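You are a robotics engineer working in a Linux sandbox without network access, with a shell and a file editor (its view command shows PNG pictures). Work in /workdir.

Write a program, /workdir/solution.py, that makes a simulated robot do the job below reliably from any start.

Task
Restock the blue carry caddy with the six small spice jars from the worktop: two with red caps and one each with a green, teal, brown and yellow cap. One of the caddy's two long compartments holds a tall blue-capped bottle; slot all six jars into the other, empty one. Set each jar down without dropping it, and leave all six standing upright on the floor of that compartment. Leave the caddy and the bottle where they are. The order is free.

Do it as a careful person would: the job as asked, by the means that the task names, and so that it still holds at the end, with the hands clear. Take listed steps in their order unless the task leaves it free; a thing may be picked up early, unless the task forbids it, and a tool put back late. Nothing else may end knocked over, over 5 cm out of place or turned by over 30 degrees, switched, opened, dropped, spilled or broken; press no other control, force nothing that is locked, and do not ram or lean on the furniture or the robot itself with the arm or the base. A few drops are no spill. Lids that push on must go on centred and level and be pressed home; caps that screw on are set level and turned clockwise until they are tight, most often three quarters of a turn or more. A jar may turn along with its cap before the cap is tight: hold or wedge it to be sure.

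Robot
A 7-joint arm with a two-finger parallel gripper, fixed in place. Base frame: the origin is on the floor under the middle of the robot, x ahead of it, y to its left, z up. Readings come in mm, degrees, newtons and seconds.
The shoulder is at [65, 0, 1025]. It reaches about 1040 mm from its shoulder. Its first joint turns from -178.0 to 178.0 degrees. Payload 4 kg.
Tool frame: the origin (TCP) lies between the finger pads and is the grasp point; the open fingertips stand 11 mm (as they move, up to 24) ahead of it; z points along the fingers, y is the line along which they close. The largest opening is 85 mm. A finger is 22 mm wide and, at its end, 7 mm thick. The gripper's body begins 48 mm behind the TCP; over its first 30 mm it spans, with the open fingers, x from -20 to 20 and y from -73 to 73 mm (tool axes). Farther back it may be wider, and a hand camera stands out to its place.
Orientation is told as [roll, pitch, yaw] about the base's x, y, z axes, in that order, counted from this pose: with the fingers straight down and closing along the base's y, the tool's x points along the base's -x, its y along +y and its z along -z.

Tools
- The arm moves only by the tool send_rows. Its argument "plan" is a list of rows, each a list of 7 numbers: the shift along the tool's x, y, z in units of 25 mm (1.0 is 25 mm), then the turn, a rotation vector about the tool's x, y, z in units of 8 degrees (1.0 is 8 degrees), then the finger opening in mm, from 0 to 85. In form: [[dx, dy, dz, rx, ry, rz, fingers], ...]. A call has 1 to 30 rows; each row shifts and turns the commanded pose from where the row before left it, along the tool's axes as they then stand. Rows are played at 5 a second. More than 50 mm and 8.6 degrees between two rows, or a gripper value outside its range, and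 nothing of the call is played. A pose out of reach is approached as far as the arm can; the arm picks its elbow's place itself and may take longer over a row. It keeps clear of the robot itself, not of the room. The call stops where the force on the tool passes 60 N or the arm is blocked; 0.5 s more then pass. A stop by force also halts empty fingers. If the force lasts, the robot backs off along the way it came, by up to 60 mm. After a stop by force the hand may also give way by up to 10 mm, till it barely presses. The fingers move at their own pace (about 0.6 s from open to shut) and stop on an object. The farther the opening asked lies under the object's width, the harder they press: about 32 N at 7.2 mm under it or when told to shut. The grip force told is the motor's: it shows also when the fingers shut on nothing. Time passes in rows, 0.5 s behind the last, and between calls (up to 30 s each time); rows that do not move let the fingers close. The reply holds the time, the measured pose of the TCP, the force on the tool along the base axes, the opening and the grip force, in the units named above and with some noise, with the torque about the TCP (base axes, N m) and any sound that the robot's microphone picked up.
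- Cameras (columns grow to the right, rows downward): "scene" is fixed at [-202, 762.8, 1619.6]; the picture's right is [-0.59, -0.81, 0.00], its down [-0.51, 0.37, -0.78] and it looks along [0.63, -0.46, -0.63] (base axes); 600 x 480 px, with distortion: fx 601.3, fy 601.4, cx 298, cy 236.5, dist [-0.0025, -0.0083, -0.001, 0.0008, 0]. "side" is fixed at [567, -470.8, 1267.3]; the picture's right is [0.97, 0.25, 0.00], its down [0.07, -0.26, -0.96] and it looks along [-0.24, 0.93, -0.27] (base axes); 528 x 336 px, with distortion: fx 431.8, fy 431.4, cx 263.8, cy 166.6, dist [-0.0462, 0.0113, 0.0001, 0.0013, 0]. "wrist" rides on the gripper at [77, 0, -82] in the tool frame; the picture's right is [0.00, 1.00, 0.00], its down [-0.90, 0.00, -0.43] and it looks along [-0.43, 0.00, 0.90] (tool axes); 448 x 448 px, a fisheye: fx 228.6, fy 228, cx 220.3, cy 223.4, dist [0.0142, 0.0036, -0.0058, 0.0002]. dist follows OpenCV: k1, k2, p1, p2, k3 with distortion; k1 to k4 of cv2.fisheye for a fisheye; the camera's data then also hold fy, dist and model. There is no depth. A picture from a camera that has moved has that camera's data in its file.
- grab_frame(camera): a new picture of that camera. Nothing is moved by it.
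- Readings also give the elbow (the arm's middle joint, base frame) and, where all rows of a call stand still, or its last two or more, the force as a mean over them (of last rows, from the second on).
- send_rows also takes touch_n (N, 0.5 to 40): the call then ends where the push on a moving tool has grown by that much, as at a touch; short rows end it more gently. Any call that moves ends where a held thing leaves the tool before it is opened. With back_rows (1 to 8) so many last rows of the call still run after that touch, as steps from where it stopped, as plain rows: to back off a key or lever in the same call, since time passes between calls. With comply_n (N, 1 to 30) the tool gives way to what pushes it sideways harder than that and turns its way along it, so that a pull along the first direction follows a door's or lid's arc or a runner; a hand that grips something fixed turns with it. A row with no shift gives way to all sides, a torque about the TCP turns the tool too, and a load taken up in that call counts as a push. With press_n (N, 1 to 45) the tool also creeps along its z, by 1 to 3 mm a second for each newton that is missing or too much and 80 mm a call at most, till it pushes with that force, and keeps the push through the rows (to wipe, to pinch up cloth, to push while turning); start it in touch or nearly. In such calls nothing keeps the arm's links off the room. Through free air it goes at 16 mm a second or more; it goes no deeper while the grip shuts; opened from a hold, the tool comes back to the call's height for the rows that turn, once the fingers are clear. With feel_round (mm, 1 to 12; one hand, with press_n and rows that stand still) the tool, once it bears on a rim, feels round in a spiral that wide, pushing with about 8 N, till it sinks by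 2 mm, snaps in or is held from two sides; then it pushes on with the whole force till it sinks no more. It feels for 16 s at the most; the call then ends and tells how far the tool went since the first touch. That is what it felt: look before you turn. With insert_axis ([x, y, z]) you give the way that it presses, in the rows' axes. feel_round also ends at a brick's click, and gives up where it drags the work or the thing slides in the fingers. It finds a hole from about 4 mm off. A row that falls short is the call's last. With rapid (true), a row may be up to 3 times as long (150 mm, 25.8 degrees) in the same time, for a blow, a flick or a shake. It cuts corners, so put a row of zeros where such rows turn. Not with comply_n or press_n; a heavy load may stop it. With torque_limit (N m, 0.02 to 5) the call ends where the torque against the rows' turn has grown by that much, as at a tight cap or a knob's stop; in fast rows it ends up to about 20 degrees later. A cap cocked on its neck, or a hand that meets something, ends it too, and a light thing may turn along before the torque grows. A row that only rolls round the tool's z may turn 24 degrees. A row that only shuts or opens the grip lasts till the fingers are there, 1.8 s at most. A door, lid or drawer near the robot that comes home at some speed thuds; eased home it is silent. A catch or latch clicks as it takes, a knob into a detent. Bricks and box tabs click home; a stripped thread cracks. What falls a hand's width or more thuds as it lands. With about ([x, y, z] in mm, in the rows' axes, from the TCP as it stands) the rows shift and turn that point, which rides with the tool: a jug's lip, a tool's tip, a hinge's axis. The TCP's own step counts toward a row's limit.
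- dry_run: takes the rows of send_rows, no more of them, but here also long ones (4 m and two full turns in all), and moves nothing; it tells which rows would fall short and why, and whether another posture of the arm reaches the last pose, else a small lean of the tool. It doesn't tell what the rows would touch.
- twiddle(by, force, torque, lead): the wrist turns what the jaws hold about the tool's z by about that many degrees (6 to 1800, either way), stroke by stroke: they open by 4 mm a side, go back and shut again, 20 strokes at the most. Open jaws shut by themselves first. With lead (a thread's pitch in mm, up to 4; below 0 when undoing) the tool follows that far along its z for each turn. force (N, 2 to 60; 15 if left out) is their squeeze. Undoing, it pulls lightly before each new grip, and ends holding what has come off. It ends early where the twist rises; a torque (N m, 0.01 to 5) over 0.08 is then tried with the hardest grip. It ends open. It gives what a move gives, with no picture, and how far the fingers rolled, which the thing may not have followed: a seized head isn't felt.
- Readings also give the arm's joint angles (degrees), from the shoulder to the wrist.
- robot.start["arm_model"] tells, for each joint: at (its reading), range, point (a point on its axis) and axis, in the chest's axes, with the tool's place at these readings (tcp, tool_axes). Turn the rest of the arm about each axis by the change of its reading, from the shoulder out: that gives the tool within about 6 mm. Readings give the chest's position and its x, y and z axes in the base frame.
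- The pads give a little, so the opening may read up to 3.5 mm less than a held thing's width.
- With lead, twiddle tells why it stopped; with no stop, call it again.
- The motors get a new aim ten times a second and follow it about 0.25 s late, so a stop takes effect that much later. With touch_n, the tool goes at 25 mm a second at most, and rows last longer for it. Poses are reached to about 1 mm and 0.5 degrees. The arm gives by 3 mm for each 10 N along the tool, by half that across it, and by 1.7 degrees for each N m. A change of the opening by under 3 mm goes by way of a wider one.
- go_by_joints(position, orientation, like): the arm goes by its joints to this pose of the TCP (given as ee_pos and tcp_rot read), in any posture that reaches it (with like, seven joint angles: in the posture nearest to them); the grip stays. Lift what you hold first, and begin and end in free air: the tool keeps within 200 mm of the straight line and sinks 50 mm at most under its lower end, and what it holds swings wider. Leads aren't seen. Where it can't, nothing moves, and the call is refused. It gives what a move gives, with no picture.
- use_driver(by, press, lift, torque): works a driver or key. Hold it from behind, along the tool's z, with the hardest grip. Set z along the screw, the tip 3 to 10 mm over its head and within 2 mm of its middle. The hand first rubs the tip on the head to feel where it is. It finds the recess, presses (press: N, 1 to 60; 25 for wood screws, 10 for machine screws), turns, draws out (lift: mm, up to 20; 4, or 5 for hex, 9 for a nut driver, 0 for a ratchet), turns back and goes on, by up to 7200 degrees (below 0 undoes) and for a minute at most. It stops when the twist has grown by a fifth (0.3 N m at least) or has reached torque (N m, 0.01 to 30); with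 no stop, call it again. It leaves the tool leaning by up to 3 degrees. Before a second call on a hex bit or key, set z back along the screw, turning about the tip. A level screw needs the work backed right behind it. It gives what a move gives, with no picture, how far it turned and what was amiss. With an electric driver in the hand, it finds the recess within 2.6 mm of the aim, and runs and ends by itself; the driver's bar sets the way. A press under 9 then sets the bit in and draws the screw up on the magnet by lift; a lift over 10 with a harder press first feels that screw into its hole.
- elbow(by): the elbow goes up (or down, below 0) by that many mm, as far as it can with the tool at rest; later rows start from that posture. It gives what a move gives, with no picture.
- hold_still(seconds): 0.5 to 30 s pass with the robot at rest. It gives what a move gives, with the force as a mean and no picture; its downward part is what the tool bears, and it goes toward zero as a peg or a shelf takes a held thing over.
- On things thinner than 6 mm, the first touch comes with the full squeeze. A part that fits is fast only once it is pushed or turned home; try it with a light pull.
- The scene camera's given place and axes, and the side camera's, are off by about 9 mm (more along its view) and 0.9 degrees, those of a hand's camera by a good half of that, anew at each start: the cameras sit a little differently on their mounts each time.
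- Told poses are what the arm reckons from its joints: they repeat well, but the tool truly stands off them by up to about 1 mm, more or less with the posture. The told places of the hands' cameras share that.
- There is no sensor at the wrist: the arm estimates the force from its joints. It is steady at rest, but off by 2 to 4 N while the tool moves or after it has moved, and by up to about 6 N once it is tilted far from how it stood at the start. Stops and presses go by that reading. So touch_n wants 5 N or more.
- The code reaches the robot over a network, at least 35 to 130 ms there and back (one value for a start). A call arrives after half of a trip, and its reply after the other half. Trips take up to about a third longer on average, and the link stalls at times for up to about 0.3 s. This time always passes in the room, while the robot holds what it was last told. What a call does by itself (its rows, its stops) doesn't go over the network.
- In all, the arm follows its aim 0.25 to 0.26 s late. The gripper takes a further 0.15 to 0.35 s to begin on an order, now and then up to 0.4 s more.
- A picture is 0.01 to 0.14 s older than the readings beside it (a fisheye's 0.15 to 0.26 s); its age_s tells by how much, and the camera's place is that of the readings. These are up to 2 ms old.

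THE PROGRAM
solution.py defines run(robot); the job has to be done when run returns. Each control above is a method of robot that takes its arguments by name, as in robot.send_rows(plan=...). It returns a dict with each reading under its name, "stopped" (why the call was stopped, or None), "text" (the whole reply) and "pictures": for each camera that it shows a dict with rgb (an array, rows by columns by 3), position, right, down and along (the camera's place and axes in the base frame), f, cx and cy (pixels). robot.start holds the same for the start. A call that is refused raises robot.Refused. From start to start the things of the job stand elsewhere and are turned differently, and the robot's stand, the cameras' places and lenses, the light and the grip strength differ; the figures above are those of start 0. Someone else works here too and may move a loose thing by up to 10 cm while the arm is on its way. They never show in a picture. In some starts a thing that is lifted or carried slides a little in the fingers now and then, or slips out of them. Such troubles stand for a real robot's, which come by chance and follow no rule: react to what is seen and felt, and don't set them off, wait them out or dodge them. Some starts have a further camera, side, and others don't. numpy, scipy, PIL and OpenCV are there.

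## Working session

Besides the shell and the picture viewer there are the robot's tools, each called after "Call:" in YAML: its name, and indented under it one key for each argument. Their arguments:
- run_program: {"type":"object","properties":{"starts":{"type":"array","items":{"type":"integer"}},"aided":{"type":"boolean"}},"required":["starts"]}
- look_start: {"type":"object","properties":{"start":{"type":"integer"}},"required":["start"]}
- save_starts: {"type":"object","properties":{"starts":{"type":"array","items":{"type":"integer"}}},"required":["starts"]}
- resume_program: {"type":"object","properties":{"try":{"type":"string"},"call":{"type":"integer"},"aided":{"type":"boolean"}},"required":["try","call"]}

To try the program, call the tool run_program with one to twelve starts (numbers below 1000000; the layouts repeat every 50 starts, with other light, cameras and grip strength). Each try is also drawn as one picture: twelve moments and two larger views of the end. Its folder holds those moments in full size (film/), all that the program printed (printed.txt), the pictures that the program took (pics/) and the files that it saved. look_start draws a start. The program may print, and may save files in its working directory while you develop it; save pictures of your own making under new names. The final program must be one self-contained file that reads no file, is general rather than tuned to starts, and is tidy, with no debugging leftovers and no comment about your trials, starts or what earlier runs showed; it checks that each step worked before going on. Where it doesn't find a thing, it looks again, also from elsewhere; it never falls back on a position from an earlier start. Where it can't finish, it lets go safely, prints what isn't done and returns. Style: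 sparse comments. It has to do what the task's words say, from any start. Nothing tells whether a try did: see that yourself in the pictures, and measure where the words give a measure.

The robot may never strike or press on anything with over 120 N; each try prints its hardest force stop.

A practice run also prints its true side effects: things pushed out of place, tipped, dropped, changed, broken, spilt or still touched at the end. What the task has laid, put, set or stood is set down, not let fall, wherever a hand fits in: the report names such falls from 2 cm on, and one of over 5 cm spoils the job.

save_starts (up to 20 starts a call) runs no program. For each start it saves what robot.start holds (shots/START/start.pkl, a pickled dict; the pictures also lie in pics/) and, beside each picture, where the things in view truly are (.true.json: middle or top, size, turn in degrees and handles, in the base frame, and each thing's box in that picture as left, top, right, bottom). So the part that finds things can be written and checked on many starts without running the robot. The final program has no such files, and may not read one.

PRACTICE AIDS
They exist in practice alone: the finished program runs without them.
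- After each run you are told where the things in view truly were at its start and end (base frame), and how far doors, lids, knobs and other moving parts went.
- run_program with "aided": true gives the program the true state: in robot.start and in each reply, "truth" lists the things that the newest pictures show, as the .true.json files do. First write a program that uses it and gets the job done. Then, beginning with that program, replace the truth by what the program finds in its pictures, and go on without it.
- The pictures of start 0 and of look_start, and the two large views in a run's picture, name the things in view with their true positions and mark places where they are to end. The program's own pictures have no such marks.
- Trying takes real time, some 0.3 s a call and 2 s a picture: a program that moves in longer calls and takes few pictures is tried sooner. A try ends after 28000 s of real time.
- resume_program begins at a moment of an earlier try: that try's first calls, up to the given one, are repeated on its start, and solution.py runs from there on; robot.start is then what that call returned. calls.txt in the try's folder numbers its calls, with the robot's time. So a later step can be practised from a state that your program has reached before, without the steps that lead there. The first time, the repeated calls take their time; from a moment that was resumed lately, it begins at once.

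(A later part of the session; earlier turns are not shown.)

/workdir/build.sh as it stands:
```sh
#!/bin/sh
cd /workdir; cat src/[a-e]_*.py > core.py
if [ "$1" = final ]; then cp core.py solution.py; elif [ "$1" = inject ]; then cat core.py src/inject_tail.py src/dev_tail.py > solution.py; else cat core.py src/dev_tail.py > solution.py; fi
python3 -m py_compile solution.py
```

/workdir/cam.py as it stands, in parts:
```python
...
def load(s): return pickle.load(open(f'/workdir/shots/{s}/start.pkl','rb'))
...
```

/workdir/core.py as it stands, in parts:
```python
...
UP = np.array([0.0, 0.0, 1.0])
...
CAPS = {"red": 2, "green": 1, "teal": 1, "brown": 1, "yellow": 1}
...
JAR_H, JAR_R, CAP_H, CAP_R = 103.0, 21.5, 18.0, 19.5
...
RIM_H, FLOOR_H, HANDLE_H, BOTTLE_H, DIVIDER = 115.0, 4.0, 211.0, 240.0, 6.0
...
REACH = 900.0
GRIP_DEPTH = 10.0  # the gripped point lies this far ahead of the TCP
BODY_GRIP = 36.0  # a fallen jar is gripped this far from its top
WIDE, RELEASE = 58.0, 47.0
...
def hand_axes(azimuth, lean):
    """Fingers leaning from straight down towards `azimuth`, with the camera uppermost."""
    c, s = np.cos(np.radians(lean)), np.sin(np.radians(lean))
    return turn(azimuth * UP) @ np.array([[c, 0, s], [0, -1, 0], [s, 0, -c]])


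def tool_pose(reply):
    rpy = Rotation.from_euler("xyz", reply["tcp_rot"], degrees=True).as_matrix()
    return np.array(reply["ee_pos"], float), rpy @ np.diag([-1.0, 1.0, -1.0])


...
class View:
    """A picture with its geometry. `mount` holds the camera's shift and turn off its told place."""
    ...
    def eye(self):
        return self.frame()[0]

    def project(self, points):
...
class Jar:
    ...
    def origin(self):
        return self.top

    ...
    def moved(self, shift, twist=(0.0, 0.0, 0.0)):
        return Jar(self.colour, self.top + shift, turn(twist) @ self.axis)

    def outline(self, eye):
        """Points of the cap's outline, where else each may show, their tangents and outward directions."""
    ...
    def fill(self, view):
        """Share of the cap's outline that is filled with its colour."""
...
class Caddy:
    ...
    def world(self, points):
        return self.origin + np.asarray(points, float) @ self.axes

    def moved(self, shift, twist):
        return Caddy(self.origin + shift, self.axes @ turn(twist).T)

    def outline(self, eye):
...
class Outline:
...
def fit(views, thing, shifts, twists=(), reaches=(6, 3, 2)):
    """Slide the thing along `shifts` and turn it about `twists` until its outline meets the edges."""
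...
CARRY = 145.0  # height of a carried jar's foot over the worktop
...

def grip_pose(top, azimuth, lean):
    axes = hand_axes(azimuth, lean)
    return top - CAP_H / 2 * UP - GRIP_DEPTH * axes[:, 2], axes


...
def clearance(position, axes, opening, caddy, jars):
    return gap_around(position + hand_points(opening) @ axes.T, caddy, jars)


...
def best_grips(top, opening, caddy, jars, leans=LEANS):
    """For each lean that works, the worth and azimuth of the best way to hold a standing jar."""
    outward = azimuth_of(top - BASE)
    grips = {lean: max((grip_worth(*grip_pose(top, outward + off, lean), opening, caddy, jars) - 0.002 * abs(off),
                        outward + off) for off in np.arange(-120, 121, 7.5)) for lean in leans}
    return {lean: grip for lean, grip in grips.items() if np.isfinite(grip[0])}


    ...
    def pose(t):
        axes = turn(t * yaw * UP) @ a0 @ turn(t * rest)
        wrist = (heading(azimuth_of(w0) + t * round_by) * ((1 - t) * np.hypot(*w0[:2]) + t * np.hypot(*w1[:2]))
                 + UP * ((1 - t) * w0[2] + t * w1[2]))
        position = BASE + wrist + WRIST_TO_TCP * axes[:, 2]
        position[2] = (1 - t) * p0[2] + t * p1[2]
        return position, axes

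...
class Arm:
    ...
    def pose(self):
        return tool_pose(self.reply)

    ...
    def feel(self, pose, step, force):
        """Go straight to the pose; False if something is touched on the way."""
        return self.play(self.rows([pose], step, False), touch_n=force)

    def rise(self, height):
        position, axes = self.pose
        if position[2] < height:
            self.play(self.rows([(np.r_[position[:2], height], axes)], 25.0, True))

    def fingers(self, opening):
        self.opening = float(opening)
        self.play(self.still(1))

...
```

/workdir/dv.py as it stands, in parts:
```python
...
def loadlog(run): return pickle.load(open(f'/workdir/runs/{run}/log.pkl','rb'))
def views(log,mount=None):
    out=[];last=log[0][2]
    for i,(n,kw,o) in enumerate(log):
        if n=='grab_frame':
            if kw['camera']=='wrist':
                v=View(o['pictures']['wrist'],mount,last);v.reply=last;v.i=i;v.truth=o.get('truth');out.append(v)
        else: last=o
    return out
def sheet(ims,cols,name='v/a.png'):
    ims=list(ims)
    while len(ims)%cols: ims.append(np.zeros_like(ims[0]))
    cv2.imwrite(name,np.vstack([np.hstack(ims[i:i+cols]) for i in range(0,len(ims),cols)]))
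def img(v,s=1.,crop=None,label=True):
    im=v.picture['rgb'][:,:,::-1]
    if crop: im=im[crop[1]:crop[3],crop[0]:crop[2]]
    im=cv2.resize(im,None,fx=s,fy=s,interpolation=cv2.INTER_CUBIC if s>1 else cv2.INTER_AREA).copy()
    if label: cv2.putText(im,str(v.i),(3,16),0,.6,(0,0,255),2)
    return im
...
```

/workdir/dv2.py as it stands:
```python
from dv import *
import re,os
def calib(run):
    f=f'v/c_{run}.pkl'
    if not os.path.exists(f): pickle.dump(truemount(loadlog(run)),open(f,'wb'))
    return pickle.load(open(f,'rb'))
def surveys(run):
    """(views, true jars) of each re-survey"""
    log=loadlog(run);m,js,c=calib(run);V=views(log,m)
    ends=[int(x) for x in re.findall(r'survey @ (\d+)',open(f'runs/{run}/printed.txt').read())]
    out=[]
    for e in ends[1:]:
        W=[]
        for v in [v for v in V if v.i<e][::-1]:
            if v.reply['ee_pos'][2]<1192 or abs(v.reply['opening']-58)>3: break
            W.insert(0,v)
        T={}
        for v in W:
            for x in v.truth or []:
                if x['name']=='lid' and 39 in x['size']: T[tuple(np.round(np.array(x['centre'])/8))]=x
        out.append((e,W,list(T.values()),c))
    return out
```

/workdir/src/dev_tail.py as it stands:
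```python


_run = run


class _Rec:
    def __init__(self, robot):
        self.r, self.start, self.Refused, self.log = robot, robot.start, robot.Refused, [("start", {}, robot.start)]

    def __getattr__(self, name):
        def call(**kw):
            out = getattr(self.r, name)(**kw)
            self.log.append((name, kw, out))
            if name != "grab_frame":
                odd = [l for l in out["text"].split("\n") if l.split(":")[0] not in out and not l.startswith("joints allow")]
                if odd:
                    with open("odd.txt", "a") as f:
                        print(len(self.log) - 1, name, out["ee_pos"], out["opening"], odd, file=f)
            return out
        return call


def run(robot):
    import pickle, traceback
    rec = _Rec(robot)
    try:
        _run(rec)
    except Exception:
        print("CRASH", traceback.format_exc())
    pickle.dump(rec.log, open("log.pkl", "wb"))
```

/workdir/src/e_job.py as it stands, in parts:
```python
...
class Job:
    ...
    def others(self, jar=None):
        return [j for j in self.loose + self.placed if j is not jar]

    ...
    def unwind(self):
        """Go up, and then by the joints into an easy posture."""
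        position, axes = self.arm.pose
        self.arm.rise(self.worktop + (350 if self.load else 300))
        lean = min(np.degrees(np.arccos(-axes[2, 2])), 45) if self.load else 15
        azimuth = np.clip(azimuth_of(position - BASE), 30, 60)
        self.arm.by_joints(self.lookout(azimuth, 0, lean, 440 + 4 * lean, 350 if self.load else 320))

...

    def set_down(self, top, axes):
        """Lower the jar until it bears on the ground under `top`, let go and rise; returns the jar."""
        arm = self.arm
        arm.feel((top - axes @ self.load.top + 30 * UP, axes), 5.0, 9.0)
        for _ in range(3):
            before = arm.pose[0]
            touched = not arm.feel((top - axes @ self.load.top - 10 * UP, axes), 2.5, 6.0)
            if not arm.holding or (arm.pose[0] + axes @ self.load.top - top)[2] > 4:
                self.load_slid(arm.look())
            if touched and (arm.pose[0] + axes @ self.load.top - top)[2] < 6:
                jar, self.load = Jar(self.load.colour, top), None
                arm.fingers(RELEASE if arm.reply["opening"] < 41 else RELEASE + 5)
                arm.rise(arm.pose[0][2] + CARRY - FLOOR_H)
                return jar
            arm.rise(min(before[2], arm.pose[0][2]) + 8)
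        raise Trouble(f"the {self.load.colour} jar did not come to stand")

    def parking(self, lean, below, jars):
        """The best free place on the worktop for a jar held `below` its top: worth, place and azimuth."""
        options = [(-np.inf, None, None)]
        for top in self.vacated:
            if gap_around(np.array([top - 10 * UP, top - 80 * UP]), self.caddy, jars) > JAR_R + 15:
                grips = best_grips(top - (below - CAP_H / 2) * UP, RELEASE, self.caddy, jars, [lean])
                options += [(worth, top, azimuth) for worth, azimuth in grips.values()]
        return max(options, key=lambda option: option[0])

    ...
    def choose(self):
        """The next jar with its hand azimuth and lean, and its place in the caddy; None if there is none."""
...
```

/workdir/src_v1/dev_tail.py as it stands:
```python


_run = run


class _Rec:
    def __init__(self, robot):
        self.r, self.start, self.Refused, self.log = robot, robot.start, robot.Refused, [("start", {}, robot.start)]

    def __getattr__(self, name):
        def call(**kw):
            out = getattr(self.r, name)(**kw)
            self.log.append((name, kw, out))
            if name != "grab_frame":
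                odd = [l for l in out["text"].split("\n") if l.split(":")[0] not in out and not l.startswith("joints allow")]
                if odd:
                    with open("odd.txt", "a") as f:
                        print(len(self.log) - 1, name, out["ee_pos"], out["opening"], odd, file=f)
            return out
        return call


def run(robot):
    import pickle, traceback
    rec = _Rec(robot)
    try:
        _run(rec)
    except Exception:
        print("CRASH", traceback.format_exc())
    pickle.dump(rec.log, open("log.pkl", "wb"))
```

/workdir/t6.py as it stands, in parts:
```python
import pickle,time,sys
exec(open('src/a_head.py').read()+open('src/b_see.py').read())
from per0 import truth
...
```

```bash
cd /workdir && cp core.py core_old.py && python3 - <<'E'
import re
def sub(f,a,b):
    s=open(f).read(); assert s.count(a)==1,(f,a,s.count(a)); open(f,'w').write(s.replace(a,b))
sub('src/a_head.py','''GRIP_DEPTH = 10.0  # the gripped point lies this far ahead of the TCP
''','''GRIP_DEPTH, TIP_DEPTH = 10.0, 22.8  # the gripped point and the gripping fingertips, ahead of the TCP
CAP_GRIP = 26.5  # fingertips end this far under a jar's top, where they can't catch on the cap's lower edge
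''')
sub('src/c_plan.py','''def grip_pose(top, azimuth, lean):
    axes = hand_axes(azimuth, lean)
    return top - CAP_H / 2 * UP - GRIP_DEPTH * axes[:, 2], axes
''','''def under_top(lean):
    """How far under a standing jar's top the gripped point lies."""
    return CAP_GRIP - (TIP_DEPTH - GRIP_DEPTH) / np.cos(np.radians(lean))


def grip_pose(top, azimuth, lean):
    axes = hand_axes(azimuth, lean)
    return top - under_top(lean) * UP - GRIP_DEPTH * axes[:, 2], axes
''')
sub('src/e_job.py','best_grips(top - (below - CAP_H / 2) * UP,','best_grips(top - (below - under_top(lean)) * UP,')
sub('src/e_job.py','''                jar, self.load = Jar(self.load.colour, top), None
                arm.fingers(RELEASE if arm.reply["opening"] < 41 else RELEASE + 5)
                arm.rise(arm.pose[0][2] + CARRY - FLOOR_H)
                return jar
''','''                jar, self.load = Jar(self.load.colour, top), None
                self.release(jar)
                return jar
''')
sub('src/e_job.py','''    def set_down(self, top, axes):
''','''    def release(self, jar):
        """Open and rise. If the jar has slid, the loosened fingers first sink past the cap's lower edge."""
        arm = self.arm
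        position, axes = arm.pose
        slid = position[2] - grip_pose(jar.top, 0, lean_of(axes))[0][2]
        on_cap = arm.reply["opening"] < 2 * CAP_R + 2
        if on_cap and slid > 1.5:
            arm.fingers(2 * JAR_R)
            arm.feel((position - (slid + 1) * UP, axes), 2.5, 6.0)
        arm.fingers(RELEASE if on_cap else RELEASE + 5)
        arm.rise(position[2] + CARRY - FLOOR_H)

    def set_down(self, top, axes):
''')
sub('src/e_job.py','lean = min(np.degrees(np.arccos(-axes[2, 2])), 45) if self.load else 15','lean = min(lean_of(axes), 45) if self.load else 15')
sub('src/a_head.py','''def tool_pose(reply):
''','''def lean_of(axes):
    return np.degrees(np.arctan2(np.hypot(*axes[:2, 2]), -axes[2, 2]))


def tool_pose(reply):
''')
E
./build.sh; cat > t27.py <<'E'
import sys,glob,os,importlib,pickle,numpy as np
import dv2
from multiprocessing import Pool
def one(a):
    mod,run=a
    C=importlib.import_module(mod)
    m,js,c=dv2.calib(run)
    job=C.Job.__new__(C.Job);job.caddy=C.Caddy(c.origin,c.axes);job.loose=[C.Jar(j.colour,j.top) for j in js];job.placed=[];job.worktop=c.origin[2]
    out=[]
    while job.loose:
        ch=job.choose()
        if not ch: out.append(None);break
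        jar,az,lean,spot=ch
        g1=C.clearance(*C.grip_pose(jar.top,az,lean),C.WIDE,job.caddy,job.others(jar))
        job.loose.remove(jar)
        top=job.caddy.world([*spot,107])
        az2=C.best_grips(top,C.RELEASE,job.caddy,job.others(),[lean])[lean][1]
        g2=C.clearance(*C.grip_pose(top,az2,lean),C.RELEASE,job.caddy,job.others())
        job.placed.append(C.Jar(jar.colour,top))
        out.append((lean,round(g1,1),round(g2,1),spot in C.SLOTS))
    return out
if __name__=='__main__':
    runs=[os.path.basename(d) for p in ('007','008','009','011') for d in sorted(glob.glob(f'runs/{p}_*'))]
    for mod in sys.argv[1:]:
        R=Pool(2).map(one,[(mod,r) for r in runs])
        print(mod,'stuck',[r for r,o in zip(runs,R) if None in o],'off-plan',sum(not x[3] for o in R for x in o if x))
        for k in range(6):
            X=np.array([o[k][:3] for o in R if len(o)>k and o[k]])
            print(k,len(X),'lean',np.percentile(X[:,0],[0,50,100]),'pick',np.percentile(X[:,1],[0,10,50]).round(1),'put',np.percentile(X[:,2],[0,10,50]).round(1))
E
time python3 t27.py core_old core
```

```text
core_old stuck [] off-plan 0
0 42 lean [25. 30. 40.] pick [20.  25.6 42.4] put [10.  10.  11.2]
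1 42 lean [25. 25. 30.] pick [13.3 29.8 41.8] put [11.  11.1 11.4]
2 42 lean [35. 35. 35.] pick [17.1 28.2 36.2] put [ 9.9 10.1 10.3]
3 42 lean [30. 35. 35.] pick [19.1 20.5 51. ] put [10.6 13.3 14.8]
4 42 lean [ 0.  0. 25.] pick [26.3 31.4 56. ] put [ 8.2  9.6 10.6]
5 40 lean [ 0.  5. 10.] pick [ 26.3  38.6 142. ] put [8.3 9.8 9.9]
core stuck [] off-plan 0
0 42 lean [25. 30. 40.] pick [20.  25.2 40.9] put [10.  10.  11.2]
1 42 lean [30. 30. 30.] pick [12.4 26.9 41. ] put [10.6 10.6 11.3]
2 42 lean [35. 35. 45.] pick [13.9 25.2 34.2] put [ 9.2  9.3 10.1]
3 42 lean [35. 35. 35.] pick [18.8 19.5 49.7] put [13.2 13.3 14.8]
4 42 lean [ 0.  0. 25.] pick [25.6 29.9 50.6] put [ 7.4  8.4 10.9]
5 40 lean [0. 0. 0.] pick [ 22.5  30.8 142.6] put [7.  7.5 7.8]
real	1m46.664s
user	3m6.807s
sys	0m0.135s
```

```bash
cd /workdir && cat > src/x_slide.py <<'E'


_take = Job.take
_rng = np.random.default_rng(3)


def take(self, jar, grip):
    up = CAP_GRIP - _rng.uniform(19.5, 20.7) + (self.worktop - 910) * -1
    ok = _take(self, jar, lambda: (grip()[0] + up * UP, grip()[1]))
    if ok:
        self.load.top = self.load.top + up * self.load.axis
    return ok


_fingers = Arm.fingers


def fingers(self, opening):
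    _fingers(self, opening)
    if opening in (43, 47):
        r = self.robot.grab_frame(camera="wrist")
        p, a = self.pose
        lid = min((t for t in r["truth"] if t["name"] == "lid"), key=lambda t: np.linalg.norm(t["centre"] - p))
        d = (lid["centre"] - p) @ a
        print(f"{opening:.0f}:{d[1]:.1f}/{d[2]:.0f}/t{lid['tilt']}", end=" " if opening == 43 else " | ")


Job.take, Arm.fingers = take, fingers
E
cat core.py src/x_slide.py src/dev_tail.py > solution.py; python3 -m py_compile solution.py
```

```text
(no output)
```

Call:
run_program:
  starts: [12,18,4,23,5,868617]
  aided: true

```text
start 12: the program ran to its end; ended at 272 s after 150 calls; force stops 0; side effects: none; picture: runs/021_start12/film.png
truly, at the start (base frame, mm): spice jar middle [446.0, 374.0, 960.0], turned 107.0 degrees; spice jar middle [256.0, 373.0, 960.0], turned -80.0 degrees; spice jar middle [385.0, 221.0, 960.0], turned -123.0 degrees; spice jar middle [349.0, 465.0, 960.0], turned -41.0 degrees; spice jar middle [145.0, 565.0, 960.0], turned 0.0 degrees; spice jar middle [424.0, 495.0, 960.0], turned 141.0 degrees; lid middle [256.0, 373.0, 1004.0], turned -80.0 degrees; lid middle [145.0, 565.0, 1004.0], turned 0.0 degrees; lid middle [349.0, 465.0, 1004.0], turned -41.0 degrees; lid middle [385.0, 221.0, 1004.0], turned -123.0 degrees; lid middle [446.0, 374.0, 1004.0], turned 107.0 degrees; lid middle [424.0, 495.0, 1004.0], turned 141.0 degrees
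truly, at the end (base frame, mm): spice jar middle [563.0, 163.0, 964.0], turned -17.0 degrees; spice jar middle [556.0, 219.0, 964.0], turned -44.0 degrees; spice jar middle [506.0, 165.0, 964.0], turned 5.0 degrees; spice jar middle [624.0, 224.0, 964.0], turned -167.0 degrees; spice jar middle [658.0, 280.0, 964.0], turned -86.0 degrees; spice jar middle [704.0, 320.0, 964.0], turned 106.0 degrees; lid middle [692.0, 157.0, 1141.0], turned -45.0 degrees; lid middle [624.0, 224.0, 1008.0], turned -167.0 degrees; lid middle [563.0, 163.0, 1008.0], turned -17.0 degrees; lid middle [556.0, 219.0, 1008.0], turned -44.0 degrees; vinegar bottle middle [692.0, 157.0, 1030.0], turned -45.0 degrees; lid middle [658.0, 280.0, 1008.0], turned -86.0 degrees; lid middle [506.0, 165.0, 1008.0], turned 5.0 degrees; carry caddy middle [650.0, 198.0, 1015.0], turned 45.0 degrees; lid middle [704.0, 320.0, 1008.0], turned 106.0 degrees; grind nut of the pepper mill middle [571.0, 430.0, 941.0], turned to 135.0 degrees (shut 0.0, open 270.0)
truly, parts that move: grind nut of the pepper mill turns from 0 (shut) to 270 (open) degrees: 135 at the start, 135 to 135 on the way, 135 at the end; head of the pepper mill turns from 0 (shut) to 360 (open) degrees: -0 at the start, -0 to -0 on the way, -0 at the end; base unit drawer slides from 0 (shut) to 475 (open) mm: 0 at the start, 0 to 0 on the way, 0 at the end
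43:-2.5/14/t0 47:-2.5/8/t0 | 43:-1.7/14/t0 47:-2.1/8/t0 | 43:0.2/13/t0 47:-0.7/8/t0 | 43:-0.5/14/t0 47:-0.1/9/t0 | 43:-1.6/11/t1 47:-4.1/4/t0 | 43:-0.2/12/t0 47:-0.0/5/t0 | All six jars stand in the caddy.

start 18: the program ran to its end; ended at 265 s after 149 calls; force stops 0; side effects: none; picture: runs/021_start18/film.png
truly, at the start (base frame, mm): spice jar middle [514.0, 312.0, 960.0], turned 47.0 degrees; spice jar middle [409.0, 226.0, 960.0], turned 143.0 degrees; spice jar middle [432.0, 302.0, 960.0], turned -64.0 degrees; spice jar middle [340.0, 258.0, 960.0], turned 131.0 degrees; spice jar middle [314.0, 578.0, 960.0], turned -26.0 degrees; spice jar middle [165.0, 549.0, 960.0], turned 17.0 degrees; lid middle [340.0, 258.0, 1004.0], turned 131.0 degrees; lid middle [432.0, 302.0, 1004.0], turned -64.0 degrees; lid middle [409.0, 226.0, 1004.0], turned 143.0 degrees; lid middle [514.0, 312.0, 1004.0], turned 46.0 degrees; lid middle [314.0, 578.0, 1004.0], turned -26.0 degrees; lid middle [165.0, 549.0, 1004.0], turned 17.0 degrees; grind nut of the pepper mill middle [571.0, 429.0, 941.0], turned to 135.0 degrees (shut 0.0, open 270.0); head of the pepper mill middle [594.0, 453.0, 941.0], turned to -0.0 degrees (shut 0.0, open 360.0); carry caddy middle [651.0, 198.0, 1015.0], turned 45.0 degrees; base unit drawer middle [380.0, 521.0, 780.0], slid to 0.0 (shut 0.0, open 475.0)
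truly, at the end (base frame, mm): spice jar middle [623.0, 226.0, 964.0], turned 26.0 degrees; spice jar middle [566.0, 217.0, 964.0], turned -100.0 degrees; spice jar middle [562.0, 163.0, 964.0], turned -85.0 degrees; spice jar middle [507.0, 163.0, 964.0], turned -132.0 degrees; spice jar middle [702.0, 317.0, 964.0], turned -97.0 degrees; spice jar middle [656.0, 280.0, 964.0], turned -82.0 degrees; lid middle [692.0, 157.0, 1141.0], turned -45.0 degrees; lid middle [623.0, 226.0, 1008.0], turned 26.0 degrees; lid middle [566.0, 217.0, 1008.0], turned -100.0 degrees; lid middle [562.0, 163.0, 1008.0], turned -85.0 degrees; vinegar bottle middle [692.0, 157.0, 1030.0], turned -45.0 degrees; lid middle [656.0, 280.0, 1008.0], turned -82.0 degrees; lid middle [507.0, 163.0, 1008.0], turned -132.0 degrees; carry caddy middle [651.0, 198.0, 1015.0], turned 45.0 degrees; lid middle [702.0, 317.0, 1008.0], turned -97.0 degrees; grind nut of the pepper mill middle [571.0, 429.0, 941.0], turned to 135.0 degrees (shut 0.0, open 270.0)
truly, parts that move: grind nut of the pepper mill turns from 0 (shut) to 270 (open) degrees: 135 at the start, 135 to 135 on the way, 135 at the end; head of the pepper mill turns from 0 (shut) to 360 (open) degrees: -0 at the start, -0 to -0 on the way, -0 at the end; base unit drawer slides from 0 (shut) to 475 (open) mm: 0 at the start, 0 to 0 on the way, 0 at the end
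43:-0.3/13/t0 47:0.0/7/t0 | 43:-1.8/14/t0 47:-1.6/7/t0 | 43:-1.1/13/t0 47:-0.9/7/t0 | 43:-0.4/14/t0 47:-0.5/9/t0 | 43:1.4/11/t2 47:4.0/6/t0 | 43:-0.5/12/t0 47:-0.6/5/t0 | All six jars stand in the caddy.

start 4: the program ran to its end; ended at 270 s after 150 calls; force stops 0; side effects: none; picture: runs/021_start4/film.png
truly, at the start (base frame, mm): spice jar middle [362.0, 184.0, 960.0], turned -91.0 degrees; spice jar middle [348.0, 339.0, 960.0], turned -110.0 degrees; spice jar middle [413.0, 279.0, 960.0], turned -37.0 degrees; spice jar middle [278.0, 483.0, 960.0], turned -172.0 degrees; spice jar middle [155.0, 539.0, 960.0], turned -114.0 degrees; spice jar middle [191.0, 425.0, 960.0], turned -57.0 degrees; lid middle [191.0, 425.0, 1004.0], turned -57.0 degrees; lid middle [348.0, 339.0, 1004.0], turned -110.0 degrees; lid middle [278.0, 483.0, 1004.0], turned -172.0 degrees; lid middle [362.0, 184.0, 1004.0], turned -91.0 degrees; lid middle [413.0, 279.0, 1004.0], turned -37.0 degrees; lid middle [155.0, 539.0, 1004.0], turned -114.0 degrees; grind nut of the pepper mill middle [535.0, 394.0, 941.0], turned to 135.0 degrees (shut 0.0, open 270.0); head of the pepper mill middle [559.0, 418.0, 941.0], turned to -0.0 degrees (shut 0.0, open 360.0)
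truly, at the end (base frame, mm): spice jar middle [469.0, 142.0, 964.0], turned -67.0 degrees; spice jar middle [523.0, 183.0, 964.0], turned -63.0 degrees; spice jar middle [589.0, 188.0, 964.0], turned -41.0 degrees; spice jar middle [619.0, 243.0, 964.0], turned 161.0 degrees; spice jar middle [668.0, 281.0, 964.0], turned 154.0 degrees; spice jar middle [527.0, 127.0, 964.0], turned -107.0 degrees; lid middle [657.0, 122.0, 1141.0], turned -45.0 degrees; lid middle [589.0, 188.0, 1008.0], turned -41.0 degrees; lid middle [527.0, 127.0, 1008.0], turned -107.0 degrees; lid middle [523.0, 183.0, 1008.0], turned -63.0 degrees; vinegar bottle middle [657.0, 122.0, 1030.0], turned -45.0 degrees; lid middle [619.0, 243.0, 1008.0], turned 161.0 degrees; lid middle [469.0, 142.0, 1008.0], turned -67.0 degrees; carry caddy middle [615.0, 163.0, 1015.0], turned 45.0 degrees; lid middle [668.0, 281.0, 1008.0], turned 154.0 degrees; grind nut of the pepper mill middle [535.0, 394.0, 941.0], turned to 135.0 degrees (shut 0.0, open 270.0)
truly, parts that move: grind nut of the pepper mill turns from 0 (shut) to 270 (open) degrees: 135 at the start, 135 to 135 on the way, 135 at the end; head of the pepper mill turns from 0 (shut) to 360 (open) degrees: -0 at the start, -0 to -0 on the way, -0 at the end
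43:-0.2/14/t0 47:0.1/5/t0 | 43:0.0/13/t0 47:-0.3/7/t0 | 43:-1.2/14/t0 47:-1.0/8/t0 | 43:-1.4/15/t0 47:-1.0/7/t0 | 43:-0.0/13/t0 47:-0.2/3/t0 | 43:-1.2/10/t7 47:-0.5/1/t7 | All six jars stand in the caddy.

start 23: the program ran to its end; ended at 274 s after 150 calls; force stops 0; side effects: none; picture: runs/021_start23/film.png
truly, at the start (base frame, mm): spice jar middle [343.0, 313.0, 960.0], turned -123.0 degrees; caddy top [538.0, 240.0, 914.0], turned 45.0 degrees; spice jar middle [394.0, 417.0, 960.0], turned 138.0 degrees; spice jar middle [125.0, 450.0, 960.0], turned 18.0 degrees; spice jar middle [319.0, 513.0, 960.0], turned -152.0 degrees; spice jar middle [244.0, 394.0, 960.0], turned -68.0 degrees; spice jar middle [196.0, 333.0, 960.0], turned -83.0 degrees; lid middle [621.0, 157.0, 1141.0], turned -45.0 degrees; lid middle [343.0, 313.0, 1004.0], turned -123.0 degrees; vinegar bottle middle [621.0, 157.0, 1030.0], turned -45.0 degrees; carry caddy middle [580.0, 198.0, 1015.0], turned 45.0 degrees; lid middle [196.0, 333.0, 1004.0], turned -83.0 degrees; lid middle [244.0, 394.0, 1004.0], turned -68.0 degrees; lid middle [394.0, 417.0, 1004.0], turned 138.0 degrees; grind nut of the pepper mill middle [500.0, 429.0, 941.0], turned to 135.0 degrees (shut 0.0, open 270.0)
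truly, at the end (base frame, mm): spice jar middle [489.0, 218.0, 964.0], turned -69.0 degrees; spice jar middle [584.0, 280.0, 964.0], turned 54.0 degrees; spice jar middle [552.0, 225.0, 964.0], turned -167.0 degrees; spice jar middle [632.0, 318.0, 964.0], turned 128.0 degrees; spice jar middle [491.0, 163.0, 964.0], turned 112.0 degrees; spice jar middle [437.0, 162.0, 964.0], turned -135.0 degrees; lid middle [621.0, 157.0, 1141.0], turned -45.0 degrees; lid middle [552.0, 225.0, 1008.0], turned -167.0 degrees; lid middle [491.0, 163.0, 1008.0], turned 112.0 degrees; lid middle [489.0, 218.0, 1008.0], turned -69.0 degrees; vinegar bottle middle [621.0, 157.0, 1030.0], turned -45.0 degrees; lid middle [584.0, 280.0, 1008.0], turned 54.0 degrees; lid middle [437.0, 162.0, 1008.0], turned -135.0 degrees; carry caddy middle [580.0, 198.0, 1015.0], turned 45.0 degrees; lid middle [632.0, 318.0, 1008.0], turned 128.0 degrees; grind nut of the pepper mill middle [500.0, 429.0, 941.0], turned to 135.0 degrees (shut 0.0, open 270.0)
truly, parts that move: grind nut of the pepper mill turns from 0 (shut) to 270 (open) degrees: 135 at the start, 135 to 135 on the way, 135 at the end; head of the pepper mill turns from 0 (shut) to 360 (open) degrees: -0 at the start, -0 to -0 on the way, -0 at the end; base unit drawer slides from 0 (shut) to 475 (open) mm: 0 at the start, 0 to 0 on the way, 0 at the end; second top base unit drawer slides from 0 (shut) to 475 (open) mm: 0 at the start, 0 to 0 on the way, 0 at the end
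43:-1.0/14/t0 47:-1.0/5/t0 | 43:-0.4/14/t0 47:-0.9/5/t0 | 43:-1.0/14/t0 47:-1.5/6/t0 | 43:-1.3/14/t0 47:-0.9/7/t0 | 43:-0.1/12/t0 47:0.5/3/t0 | 43:0.3/11/t0 47:0.2/3/t0 | All six jars stand in the caddy.

start 5: the program ran to its end; ended at 272 s after 149 calls; force stops 0; side effects: none; picture: runs/021_start5/film.png
truly, at the start (base frame, mm): spice jar middle [412.0, 273.0, 960.0], turned 165.0 degrees; caddy top [574.0, 275.0, 914.0], turned 45.0 degrees; spice jar middle [450.0, 359.0, 960.0], turned -109.0 degrees; spice jar middle [280.0, 622.0, 960.0], turned 129.0 degrees; spice jar middle [307.0, 498.0, 960.0], turned -10.0 degrees; spice jar middle [47.0, 556.0, 960.0], turned -88.0 degrees; spice jar middle [182.0, 563.0, 960.0], turned 85.0 degrees; lid middle [412.0, 273.0, 1004.0], turned 165.0 degrees; lid middle [450.0, 359.0, 1004.0], turned -109.0 degrees; lid middle [657.0, 192.0, 1141.0], turned -45.0 degrees; carry caddy middle [615.0, 233.0, 1015.0], turned 45.0 degrees; vinegar bottle middle [657.0, 192.0, 1030.0], turned -45.0 degrees; lid middle [307.0, 498.0, 1004.0], turned -10.0 degrees; grind nut of the pepper mill middle [535.0, 465.0, 941.0], turned to 135.0 degrees (shut 0.0, open 270.0); head of the pepper mill middle [559.0, 488.0, 941.0], turned to -0.0 degrees (shut 0.0, open 360.0); lid middle [182.0, 563.0, 1004.0], turned 85.0 degrees
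truly, at the end (base frame, mm): spice jar middle [473.0, 198.0, 964.0], turned -133.0 degrees; spice jar middle [525.0, 254.0, 964.0], turned -108.0 degrees; spice jar middle [666.0, 352.0, 964.0], turned 51.0 degrees; spice jar middle [525.0, 198.0, 964.0], turned -149.0 degrees; spice jar middle [587.0, 260.0, 964.0], turned 109.0 degrees; spice jar middle [618.0, 312.0, 964.0], turned 7.0 degrees; lid middle [657.0, 192.0, 1141.0], turned -45.0 degrees; lid middle [587.0, 260.0, 1008.0], turned 109.0 degrees; lid middle [525.0, 254.0, 1008.0], turned -108.0 degrees; lid middle [525.0, 198.0, 1008.0], turned -149.0 degrees; vinegar bottle middle [657.0, 192.0, 1030.0], turned -45.0 degrees; lid middle [618.0, 312.0, 1008.0], turned 7.0 degrees; lid middle [473.0, 198.0, 1008.0], turned -133.0 degrees; carry caddy middle [615.0, 233.0, 1015.0], turned 45.0 degrees; lid middle [666.0, 352.0, 1008.0], turned 51.0 degrees; grind nut of the pepper mill middle [535.0, 465.0, 941.0], turned to 135.0 degrees (shut 0.0, open 270.0)
truly, parts that move: grind nut of the pepper mill turns from 0 (shut) to 270 (open) degrees: 135 at the start, 135 to 135 on the way, 135 at the end; head of the pepper mill turns from 0 (shut) to 360 (open) degrees: -0 at the start, -0 to -0 on the way, -0 at the end; base unit drawer slides from 0 (shut) to 475 (open) mm: 0 at the start, 0 to 0 on the way, 0 at the end
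43:0.6/13/t0 47:0.5/5/t0 | 43:1.4/13/t0 47:1.9/5/t0 | 43:0.5/15/t0 47:0.3/9/t0 | 43:-0.5/14/t0 47:0.2/7/t0 | 43:0.0/13/t0 47:0.8/4/t0 | 43:-0.2/12/t0 47:-0.0/4/t0 | All six jars stand in the caddy.

start 868617: the program ran to its end; ended at 345 s after 186 calls; force stops 0; side effects: none; picture: runs/021_start868617/film.png
truly, at the start (base frame, mm): spice jar middle [467.0, 287.0, 960.0], turned 31.0 degrees; spice jar middle [533.0, 372.0, 960.0], turned -87.0 degrees; spice jar middle [337.0, 575.0, 960.0], turned 76.0 degrees; spice jar middle [348.0, 308.0, 960.0], turned -122.0 degrees; spice jar middle [305.0, 450.0, 960.0], turned 136.0 degrees; spice jar middle [463.0, 466.0, 960.0], turned -176.0 degrees; lid middle [305.0, 450.0, 1004.0], turned 136.0 degrees; lid middle [348.0, 308.0, 1004.0], turned -122.0 degrees; lid middle [337.0, 575.0, 1004.0], turned 76.0 degrees; lid middle [467.0, 287.0, 1004.0], turned 31.0 degrees; lid middle [463.0, 466.0, 1004.0], turned -176.0 degrees; lid middle [533.0, 372.0, 1004.0], turned -87.0 degrees
truly, at the end (base frame, mm): spice jar middle [595.0, 180.0, 964.0], turned -105.0 degrees; spice jar middle [658.0, 188.0, 964.0], turned -138.0 degrees; spice jar middle [737.0, 282.0, 964.0], turned 4.0 degrees; spice jar middle [348.0, 309.0, 960.0], turned -122.0 degrees; spice jar middle [597.0, 127.0, 964.0], turned -17.0 degrees; spice jar middle [689.0, 242.0, 964.0], turned 134.0 degrees; lid middle [348.0, 309.0, 1004.0], turned -122.0 degrees; lid middle [595.0, 180.0, 1008.0], turned -105.0 degrees; lid middle [597.0, 127.0, 1008.0], turned -17.0 degrees; grind nut of the pepper mill middle [606.0, 394.0, 941.0], turned to 135.0 degrees (shut 0.0, open 270.0); lid middle [658.0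, 188.0, 1008.0], turned -138.0 degrees; lid middle [689.0, 242.0, 1008.0], turned 134.0 degrees; head of the pepper mill middle [629.0, 418.0, 941.0], turned to -0.0 degrees (shut 0.0, open 360.0); lid middle [727.0, 122.0, 1141.0], turned -45.0 degrees; carry caddy middle [686.0, 163.0, 1015.0], turned 45.0 degrees; lid middle [737.0, 282.0, 1008.0], turned 4.0 degrees
truly, parts that move: grind nut of the pepper mill turns from 0 (shut) to 270 (open) degrees: 135 at the start, 135 to 135 on the way, 135 at the end; head of the pepper mill turns from 0 (shut) to 360 (open) degrees: -0 at the start, -0 to -0 on the way, -0 at the end; base unit drawer slides from 0 (shut) to 475 (open) mm: 0 at the start, 0 to 0 on the way, 0 at the end
43:-0.6/15/t0 47:-0.8/8/t0 | 43:1.0/14/t0 47:1.3/7/t0 | 43:-0.1/15/t0 47:-0.1/10/t0 | 43:-0.3/14/t0 47:-1.1/7/t0 | 43:-0.3/13/t0 47:-0.5/6/t0 | the brown jar did not come to stand; looking again
the brown jar did not come to stand; looking again
the brown jar did not come to stand; looking again
the brown jar did not come to stand; looking again
there is no place to stand the jar; looking again
there is no place to stand the jar; looking again
there is no place to stand the jar; looking again
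there is no place to stand the jar; looking again
there is no place to stand the jar; looking again
there is no place to stand the jar; looking again
there is no place to stand the jar; looking again
there is no place to stand the jar; looking again
47:-0.9/12/t0 | Not done: the jars with these caps are not in the caddy: brown.
```

```bash
cd /workdir && cat > t28.py <<'E'
from dv2 import *
import glob,sys
def held(run):
    """held views with the true cap top"""
    log=loadlog(run);m,js,c=calib(run);out=[];grip=None
    for v in views(log,m):
        if not 35<v.reply['opening']<41 or not v.truth: continue
        p,a=tool_pose(v.reply)
        L=[t for t in v.truth if t['name']=='lid' and np.linalg.norm(t['centre']-p)<35]
        if not L: continue
        top=np.array(L[0]['centre'])+9*UP
        u=View(v.picture,m);u.i=v.i;u.reply=v.reply
        col=max(CAPS,key=lambda k:Jar(k,top).fill(u))
        out.append((u,Jar(col,top),lean_of(a)))
    return out
if __name__=='__main__':
    H=[h for d in sorted(glob.glob('runs/021_*'))+sorted(glob.glob('runs/008_*')) for h in held(os.path.basename(d))]
    pickle.dump([(u.picture,u.mount,u.reply,j.colour,j.top,l) for u,j,l in H],open('v/held.pkl','wb'))
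    ims=[];bad=0
    for u,j,l in H:
        s=fit([u],j,np.eye(3),reaches=(12,6,3,2))
        if s.support<=0.6 or s.fill(u)<=0.4 or np.linalg.norm(s.top-j.top)>4:
            bad+=1
            if len(ims)<12:
                print(j.colour,round(l),round(s.support,2),round(s.fill(u),2),(s.top-j.top).round(1))
                im=img(u,1.6,(150,200,300,350),False)
                for q in u.project(s.outline(u.eye)[0]): cv2.circle(im,tuple(((q-(150,200)+.5)*1.6).astype(int).tolist()),1,(0,255,0),-1)
                ims.append(im)
    print(len(H),bad);sheet(ims,6)
E
python3 t28.py
```

```text
brown 0 0.67 0.29 [-0.8 -0.2 -0.6]
brown 0 0.65 0.3 [-1.1  0.2 -1.1]
brown 0 0.58 0.21 [-0.3 -0.1  0.3]
brown 0 0.44 0.19 [-1.3 -0.2 -0.9]
brown 0 0.52 0.2 [-0.4 -0.6 -0.1]
brown 0 0.67 0.28 [-0.5 -0.3 -0.9]
brown 0 0.75 0.28 [-0.1 -0.8 -1.3]
brown 1 0.75 0.28 [-0.3 -0.6 -0.6]
brown 0 0.52 0.29 [-0.3  0.1  0.4]
brown 0 0.44 0.29 [0.1 0.3 0.5]
brown 0 0.54 0.29 [0.2 0.  0.8]
brown 0 0.67 0.28 [ 0.4 -0.5  0.4]
372 49
```

View /workdir/v/a.png

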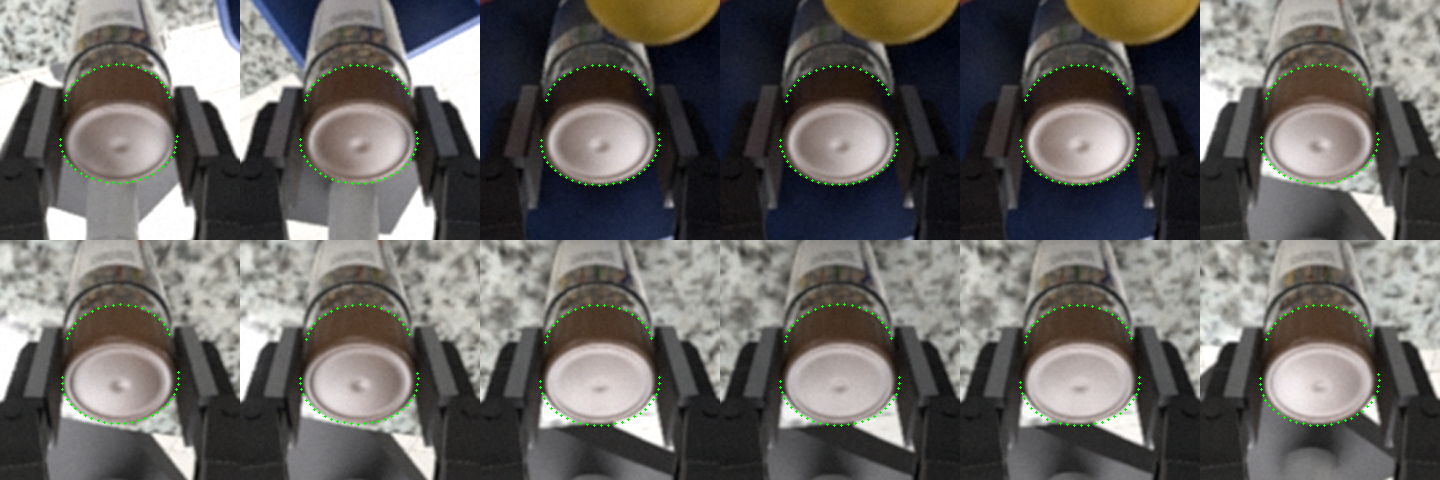

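```bash
cd /workdir && cat > t29.py <<'E'
from dv import *
from multiprocessing import Pool
H=pickle.load(open('v/held.pkl','rb'))
def one(h):
    pic,m,reply,col,top,lean=h
    u=View(pic,m);p,a=tool_pose(reply);out=[]
    for off in (0,7,14):
        jar=Jar(col,top+off*UP);row=[]
        for sideways, down in ((0, 0), (0, 9), (0, 18), (8, 0), (-8, 0)):
            seen=fit([u],jar.moved(sideways*np.cross(a[:,1],UP)-down*UP),np.eye(3),reaches=(12,6,3,2))
            row.append((seen.support,seen.fill(u),np.linalg.norm((seen.top-top)@a*[1,0,1])))
        out.append(row)
    return out
if __name__=='__main__':
    R=np.array(Pool(2).map(one,H[::2]));np.save('v/held.npy',R)
    for s,f in ((0.6,0.4),(0.6,0.15),(0.5,0.15),(0.4,0.15),(0.4,0.1)):
      for pick in ('first','best'):
        line=[]
        for k in range(3):
            X=R[:,k];ok=(X[...,0]>s)&(X[...,1]>f)
            i=ok.argmax(1) if pick=='first' else (X[...,0]*ok).argmax(1)
            e=X[np.arange(len(X)),i,2]
            line.append(f'miss {(~ok.any(1)).sum()} wrong {(ok.any(1)&(e>3.5)).sum()} max {e[ok.any(1)].max():.1f}')
        print(s,f,pick,len(R),line)
E
time python3 t29.py
```

```text
0.6 0.4 first 186 ['miss 7 wrong 14 max 7.4', 'miss 7 wrong 16 max 7.6', 'miss 7 wrong 18 max 10.8']
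0.6 0.4 best 186 ['miss 7 wrong 16 max 8.0', 'miss 7 wrong 15 max 8.9', 'miss 7 wrong 15 max 7.4']
0.6 0.15 first 186 ['miss 5 wrong 14 max 7.4', 'miss 5 wrong 16 max 7.6', 'miss 5 wrong 18 max 10.8']
0.6 0.15 best 186 ['miss 5 wrong 16 max 8.0', 'miss 5 wrong 15 max 8.9', 'miss 5 wrong 15 max 7.4']
0.5 0.15 first 186 ['miss 0 wrong 14 max 7.4', 'miss 0 wrong 16 max 7.6', 'miss 0 wrong 21 max 21.0']
0.5 0.15 best 186 ['miss 0 wrong 16 max 8.0', 'miss 0 wrong 15 max 8.9', 'miss 0 wrong 15 max 7.4']
0.4 0.15 first 186 ['miss 0 wrong 14 max 7.4', 'miss 0 wrong 18 max 20.1', 'miss 0 wrong 22 max 21.0']
0.4 0.15 best 186 ['miss 0 wrong 16 max 8.0', 'miss 0 wrong 15 max 8.9', 'miss 0 wrong 15 max 7.4']
0.4 0.1 first 186 ['miss 0 wrong 14 max 7.4', 'miss 0 wrong 18 max 20.1', 'miss 0 wrong 22 max 21.0']
0.4 0.1 best 186 ['miss 0 wrong 16 max 8.0', 'miss 0 wrong 15 max 8.9', 'miss 0 wrong 15 max 7.4']
real	0m24.384s
user	0m46.295s
sys	0m0.394s
```

```bash
cd /workdir && cat > t30.py <<'E'
from dv import *
H=pickle.load(open('v/held.pkl','rb'))[::2];R=np.load('v/held.npy');ims=[]
for h,r in zip(H,R):
    if r[0,0,2]>3.5:
        pic,m,reply,col,top,lean=h
        u=View(pic,m);u.i=0;p,a=tool_pose(reply)
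        s=fit([u],Jar(col,top),np.eye(3),reaches=(12,6,3,2))
        print(col,round(lean),round(s.support,2),round(s.fill(u),2),((s.top-top)@a).round(1),m.round(1),reply['clock'],((top-p)@a).round(1))
        im=img(u,1.6,(150,200,300,350),False)
        for t,c in((s,(0,255,0)),(Jar(col,top),(255,0,255))):
          for q in u.project(t.outline(u.eye)[0]): cv2.circle(im,tuple(((q-(150,200)+.5)*1.6).astype(int).tolist()),1,c,-1)
        ims.append(im)
sheet(ims[:12],6)
E
python3 t30.py
```

```text
green 35 0.79 1.0 [-3.   1.6  2.8] [ 1.6 -3.3  2.   1.1 -0.   0.1] 105.5 [ 8.  -0.2  0.6]
teal 35 0.9 1.0 [-3.1  1.5  3.2] [ 1.6 -3.3  2.   1.1 -0.   0.1] 136.9 [ 7.8 -0.7  0.4]
yellow 0 0.79 0.98 [-2.7  1.7  2.5] [ 1.6 -3.3  2.   1.1 -0.   0.1] 176.4 [ 1.8 -0.6 -1.5]
teal 30 0.79 1.0 [-1.6  1.5  4.3] [-0.3  3.7  5.8 -0.4 -0.3  0. ] 76.2 [ 5.4 -0.5 -1.8]
yellow 35 0.85 1.0 [-1.5  1.6  3.2] [-0.3  3.7  5.8 -0.4 -0.3  0. ] 108.3 [ 6.7 -0.7 -0.1]
red 35 0.92 1.0 [-1.7  0.9  3.3] [-0.3  3.7  5.8 -0.4 -0.3  0. ] 140.7 [ 7.1 -0.3 -0.4]
green 35 0.79 0.99 [-2.1  0.8  2.9] [ 2.4  2.4 -4.   0.2  0.  -0. ] 105.4 [6.5 0.  1. ]
brown 25 0.67 1.0 [-2.7  0.9  3.1] [ 0.3  1.2 -5.2  0.7  0.7  0. ] 72.7 [ 5.3  0.4 -0.2]
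teal 35 0.88 1.0 [-2.8  2.1  2.5] [ 0.3  1.2 -5.2  0.7  0.7  0. ] 139.7 [ 7.9 -1.2  1.2]
brown 5 0.65 0.42 [-3.1 -1.2  5.6] [  6.1  -6.6 -11.7   0.2  -0.7  -0.5] 208.3 [-0.1  0.5 -1.3]
green 25 0.77 1.0 [-1.   1.7  3.7] [ 1.1  5.2 -1.1 -0.2 -0.6  0.5] 73.8 [ 4.8 -0.6 -1.2]
brown 35 0.83 1.0 [-2.1  1.   2.9] [ 1.1  5.2 -1.1 -0.2 -0.6  0.5] 104.9 [ 8.2 -0.1 -0.4]
teal 35 0.9 1.0 [-1.9  1.6  3.6] [ 1.1  5.2 -1.1 -0.2 -0.6  0.5] 138.5 [ 6.6 -0.2 -0.9]
brown 5 0.67 0.84 [-5.2  0.   5.3] [ 2.6  0.1  3.   0.2 -0.2  0.2] 205.0 [ 2.2  0.  -1.5]
```

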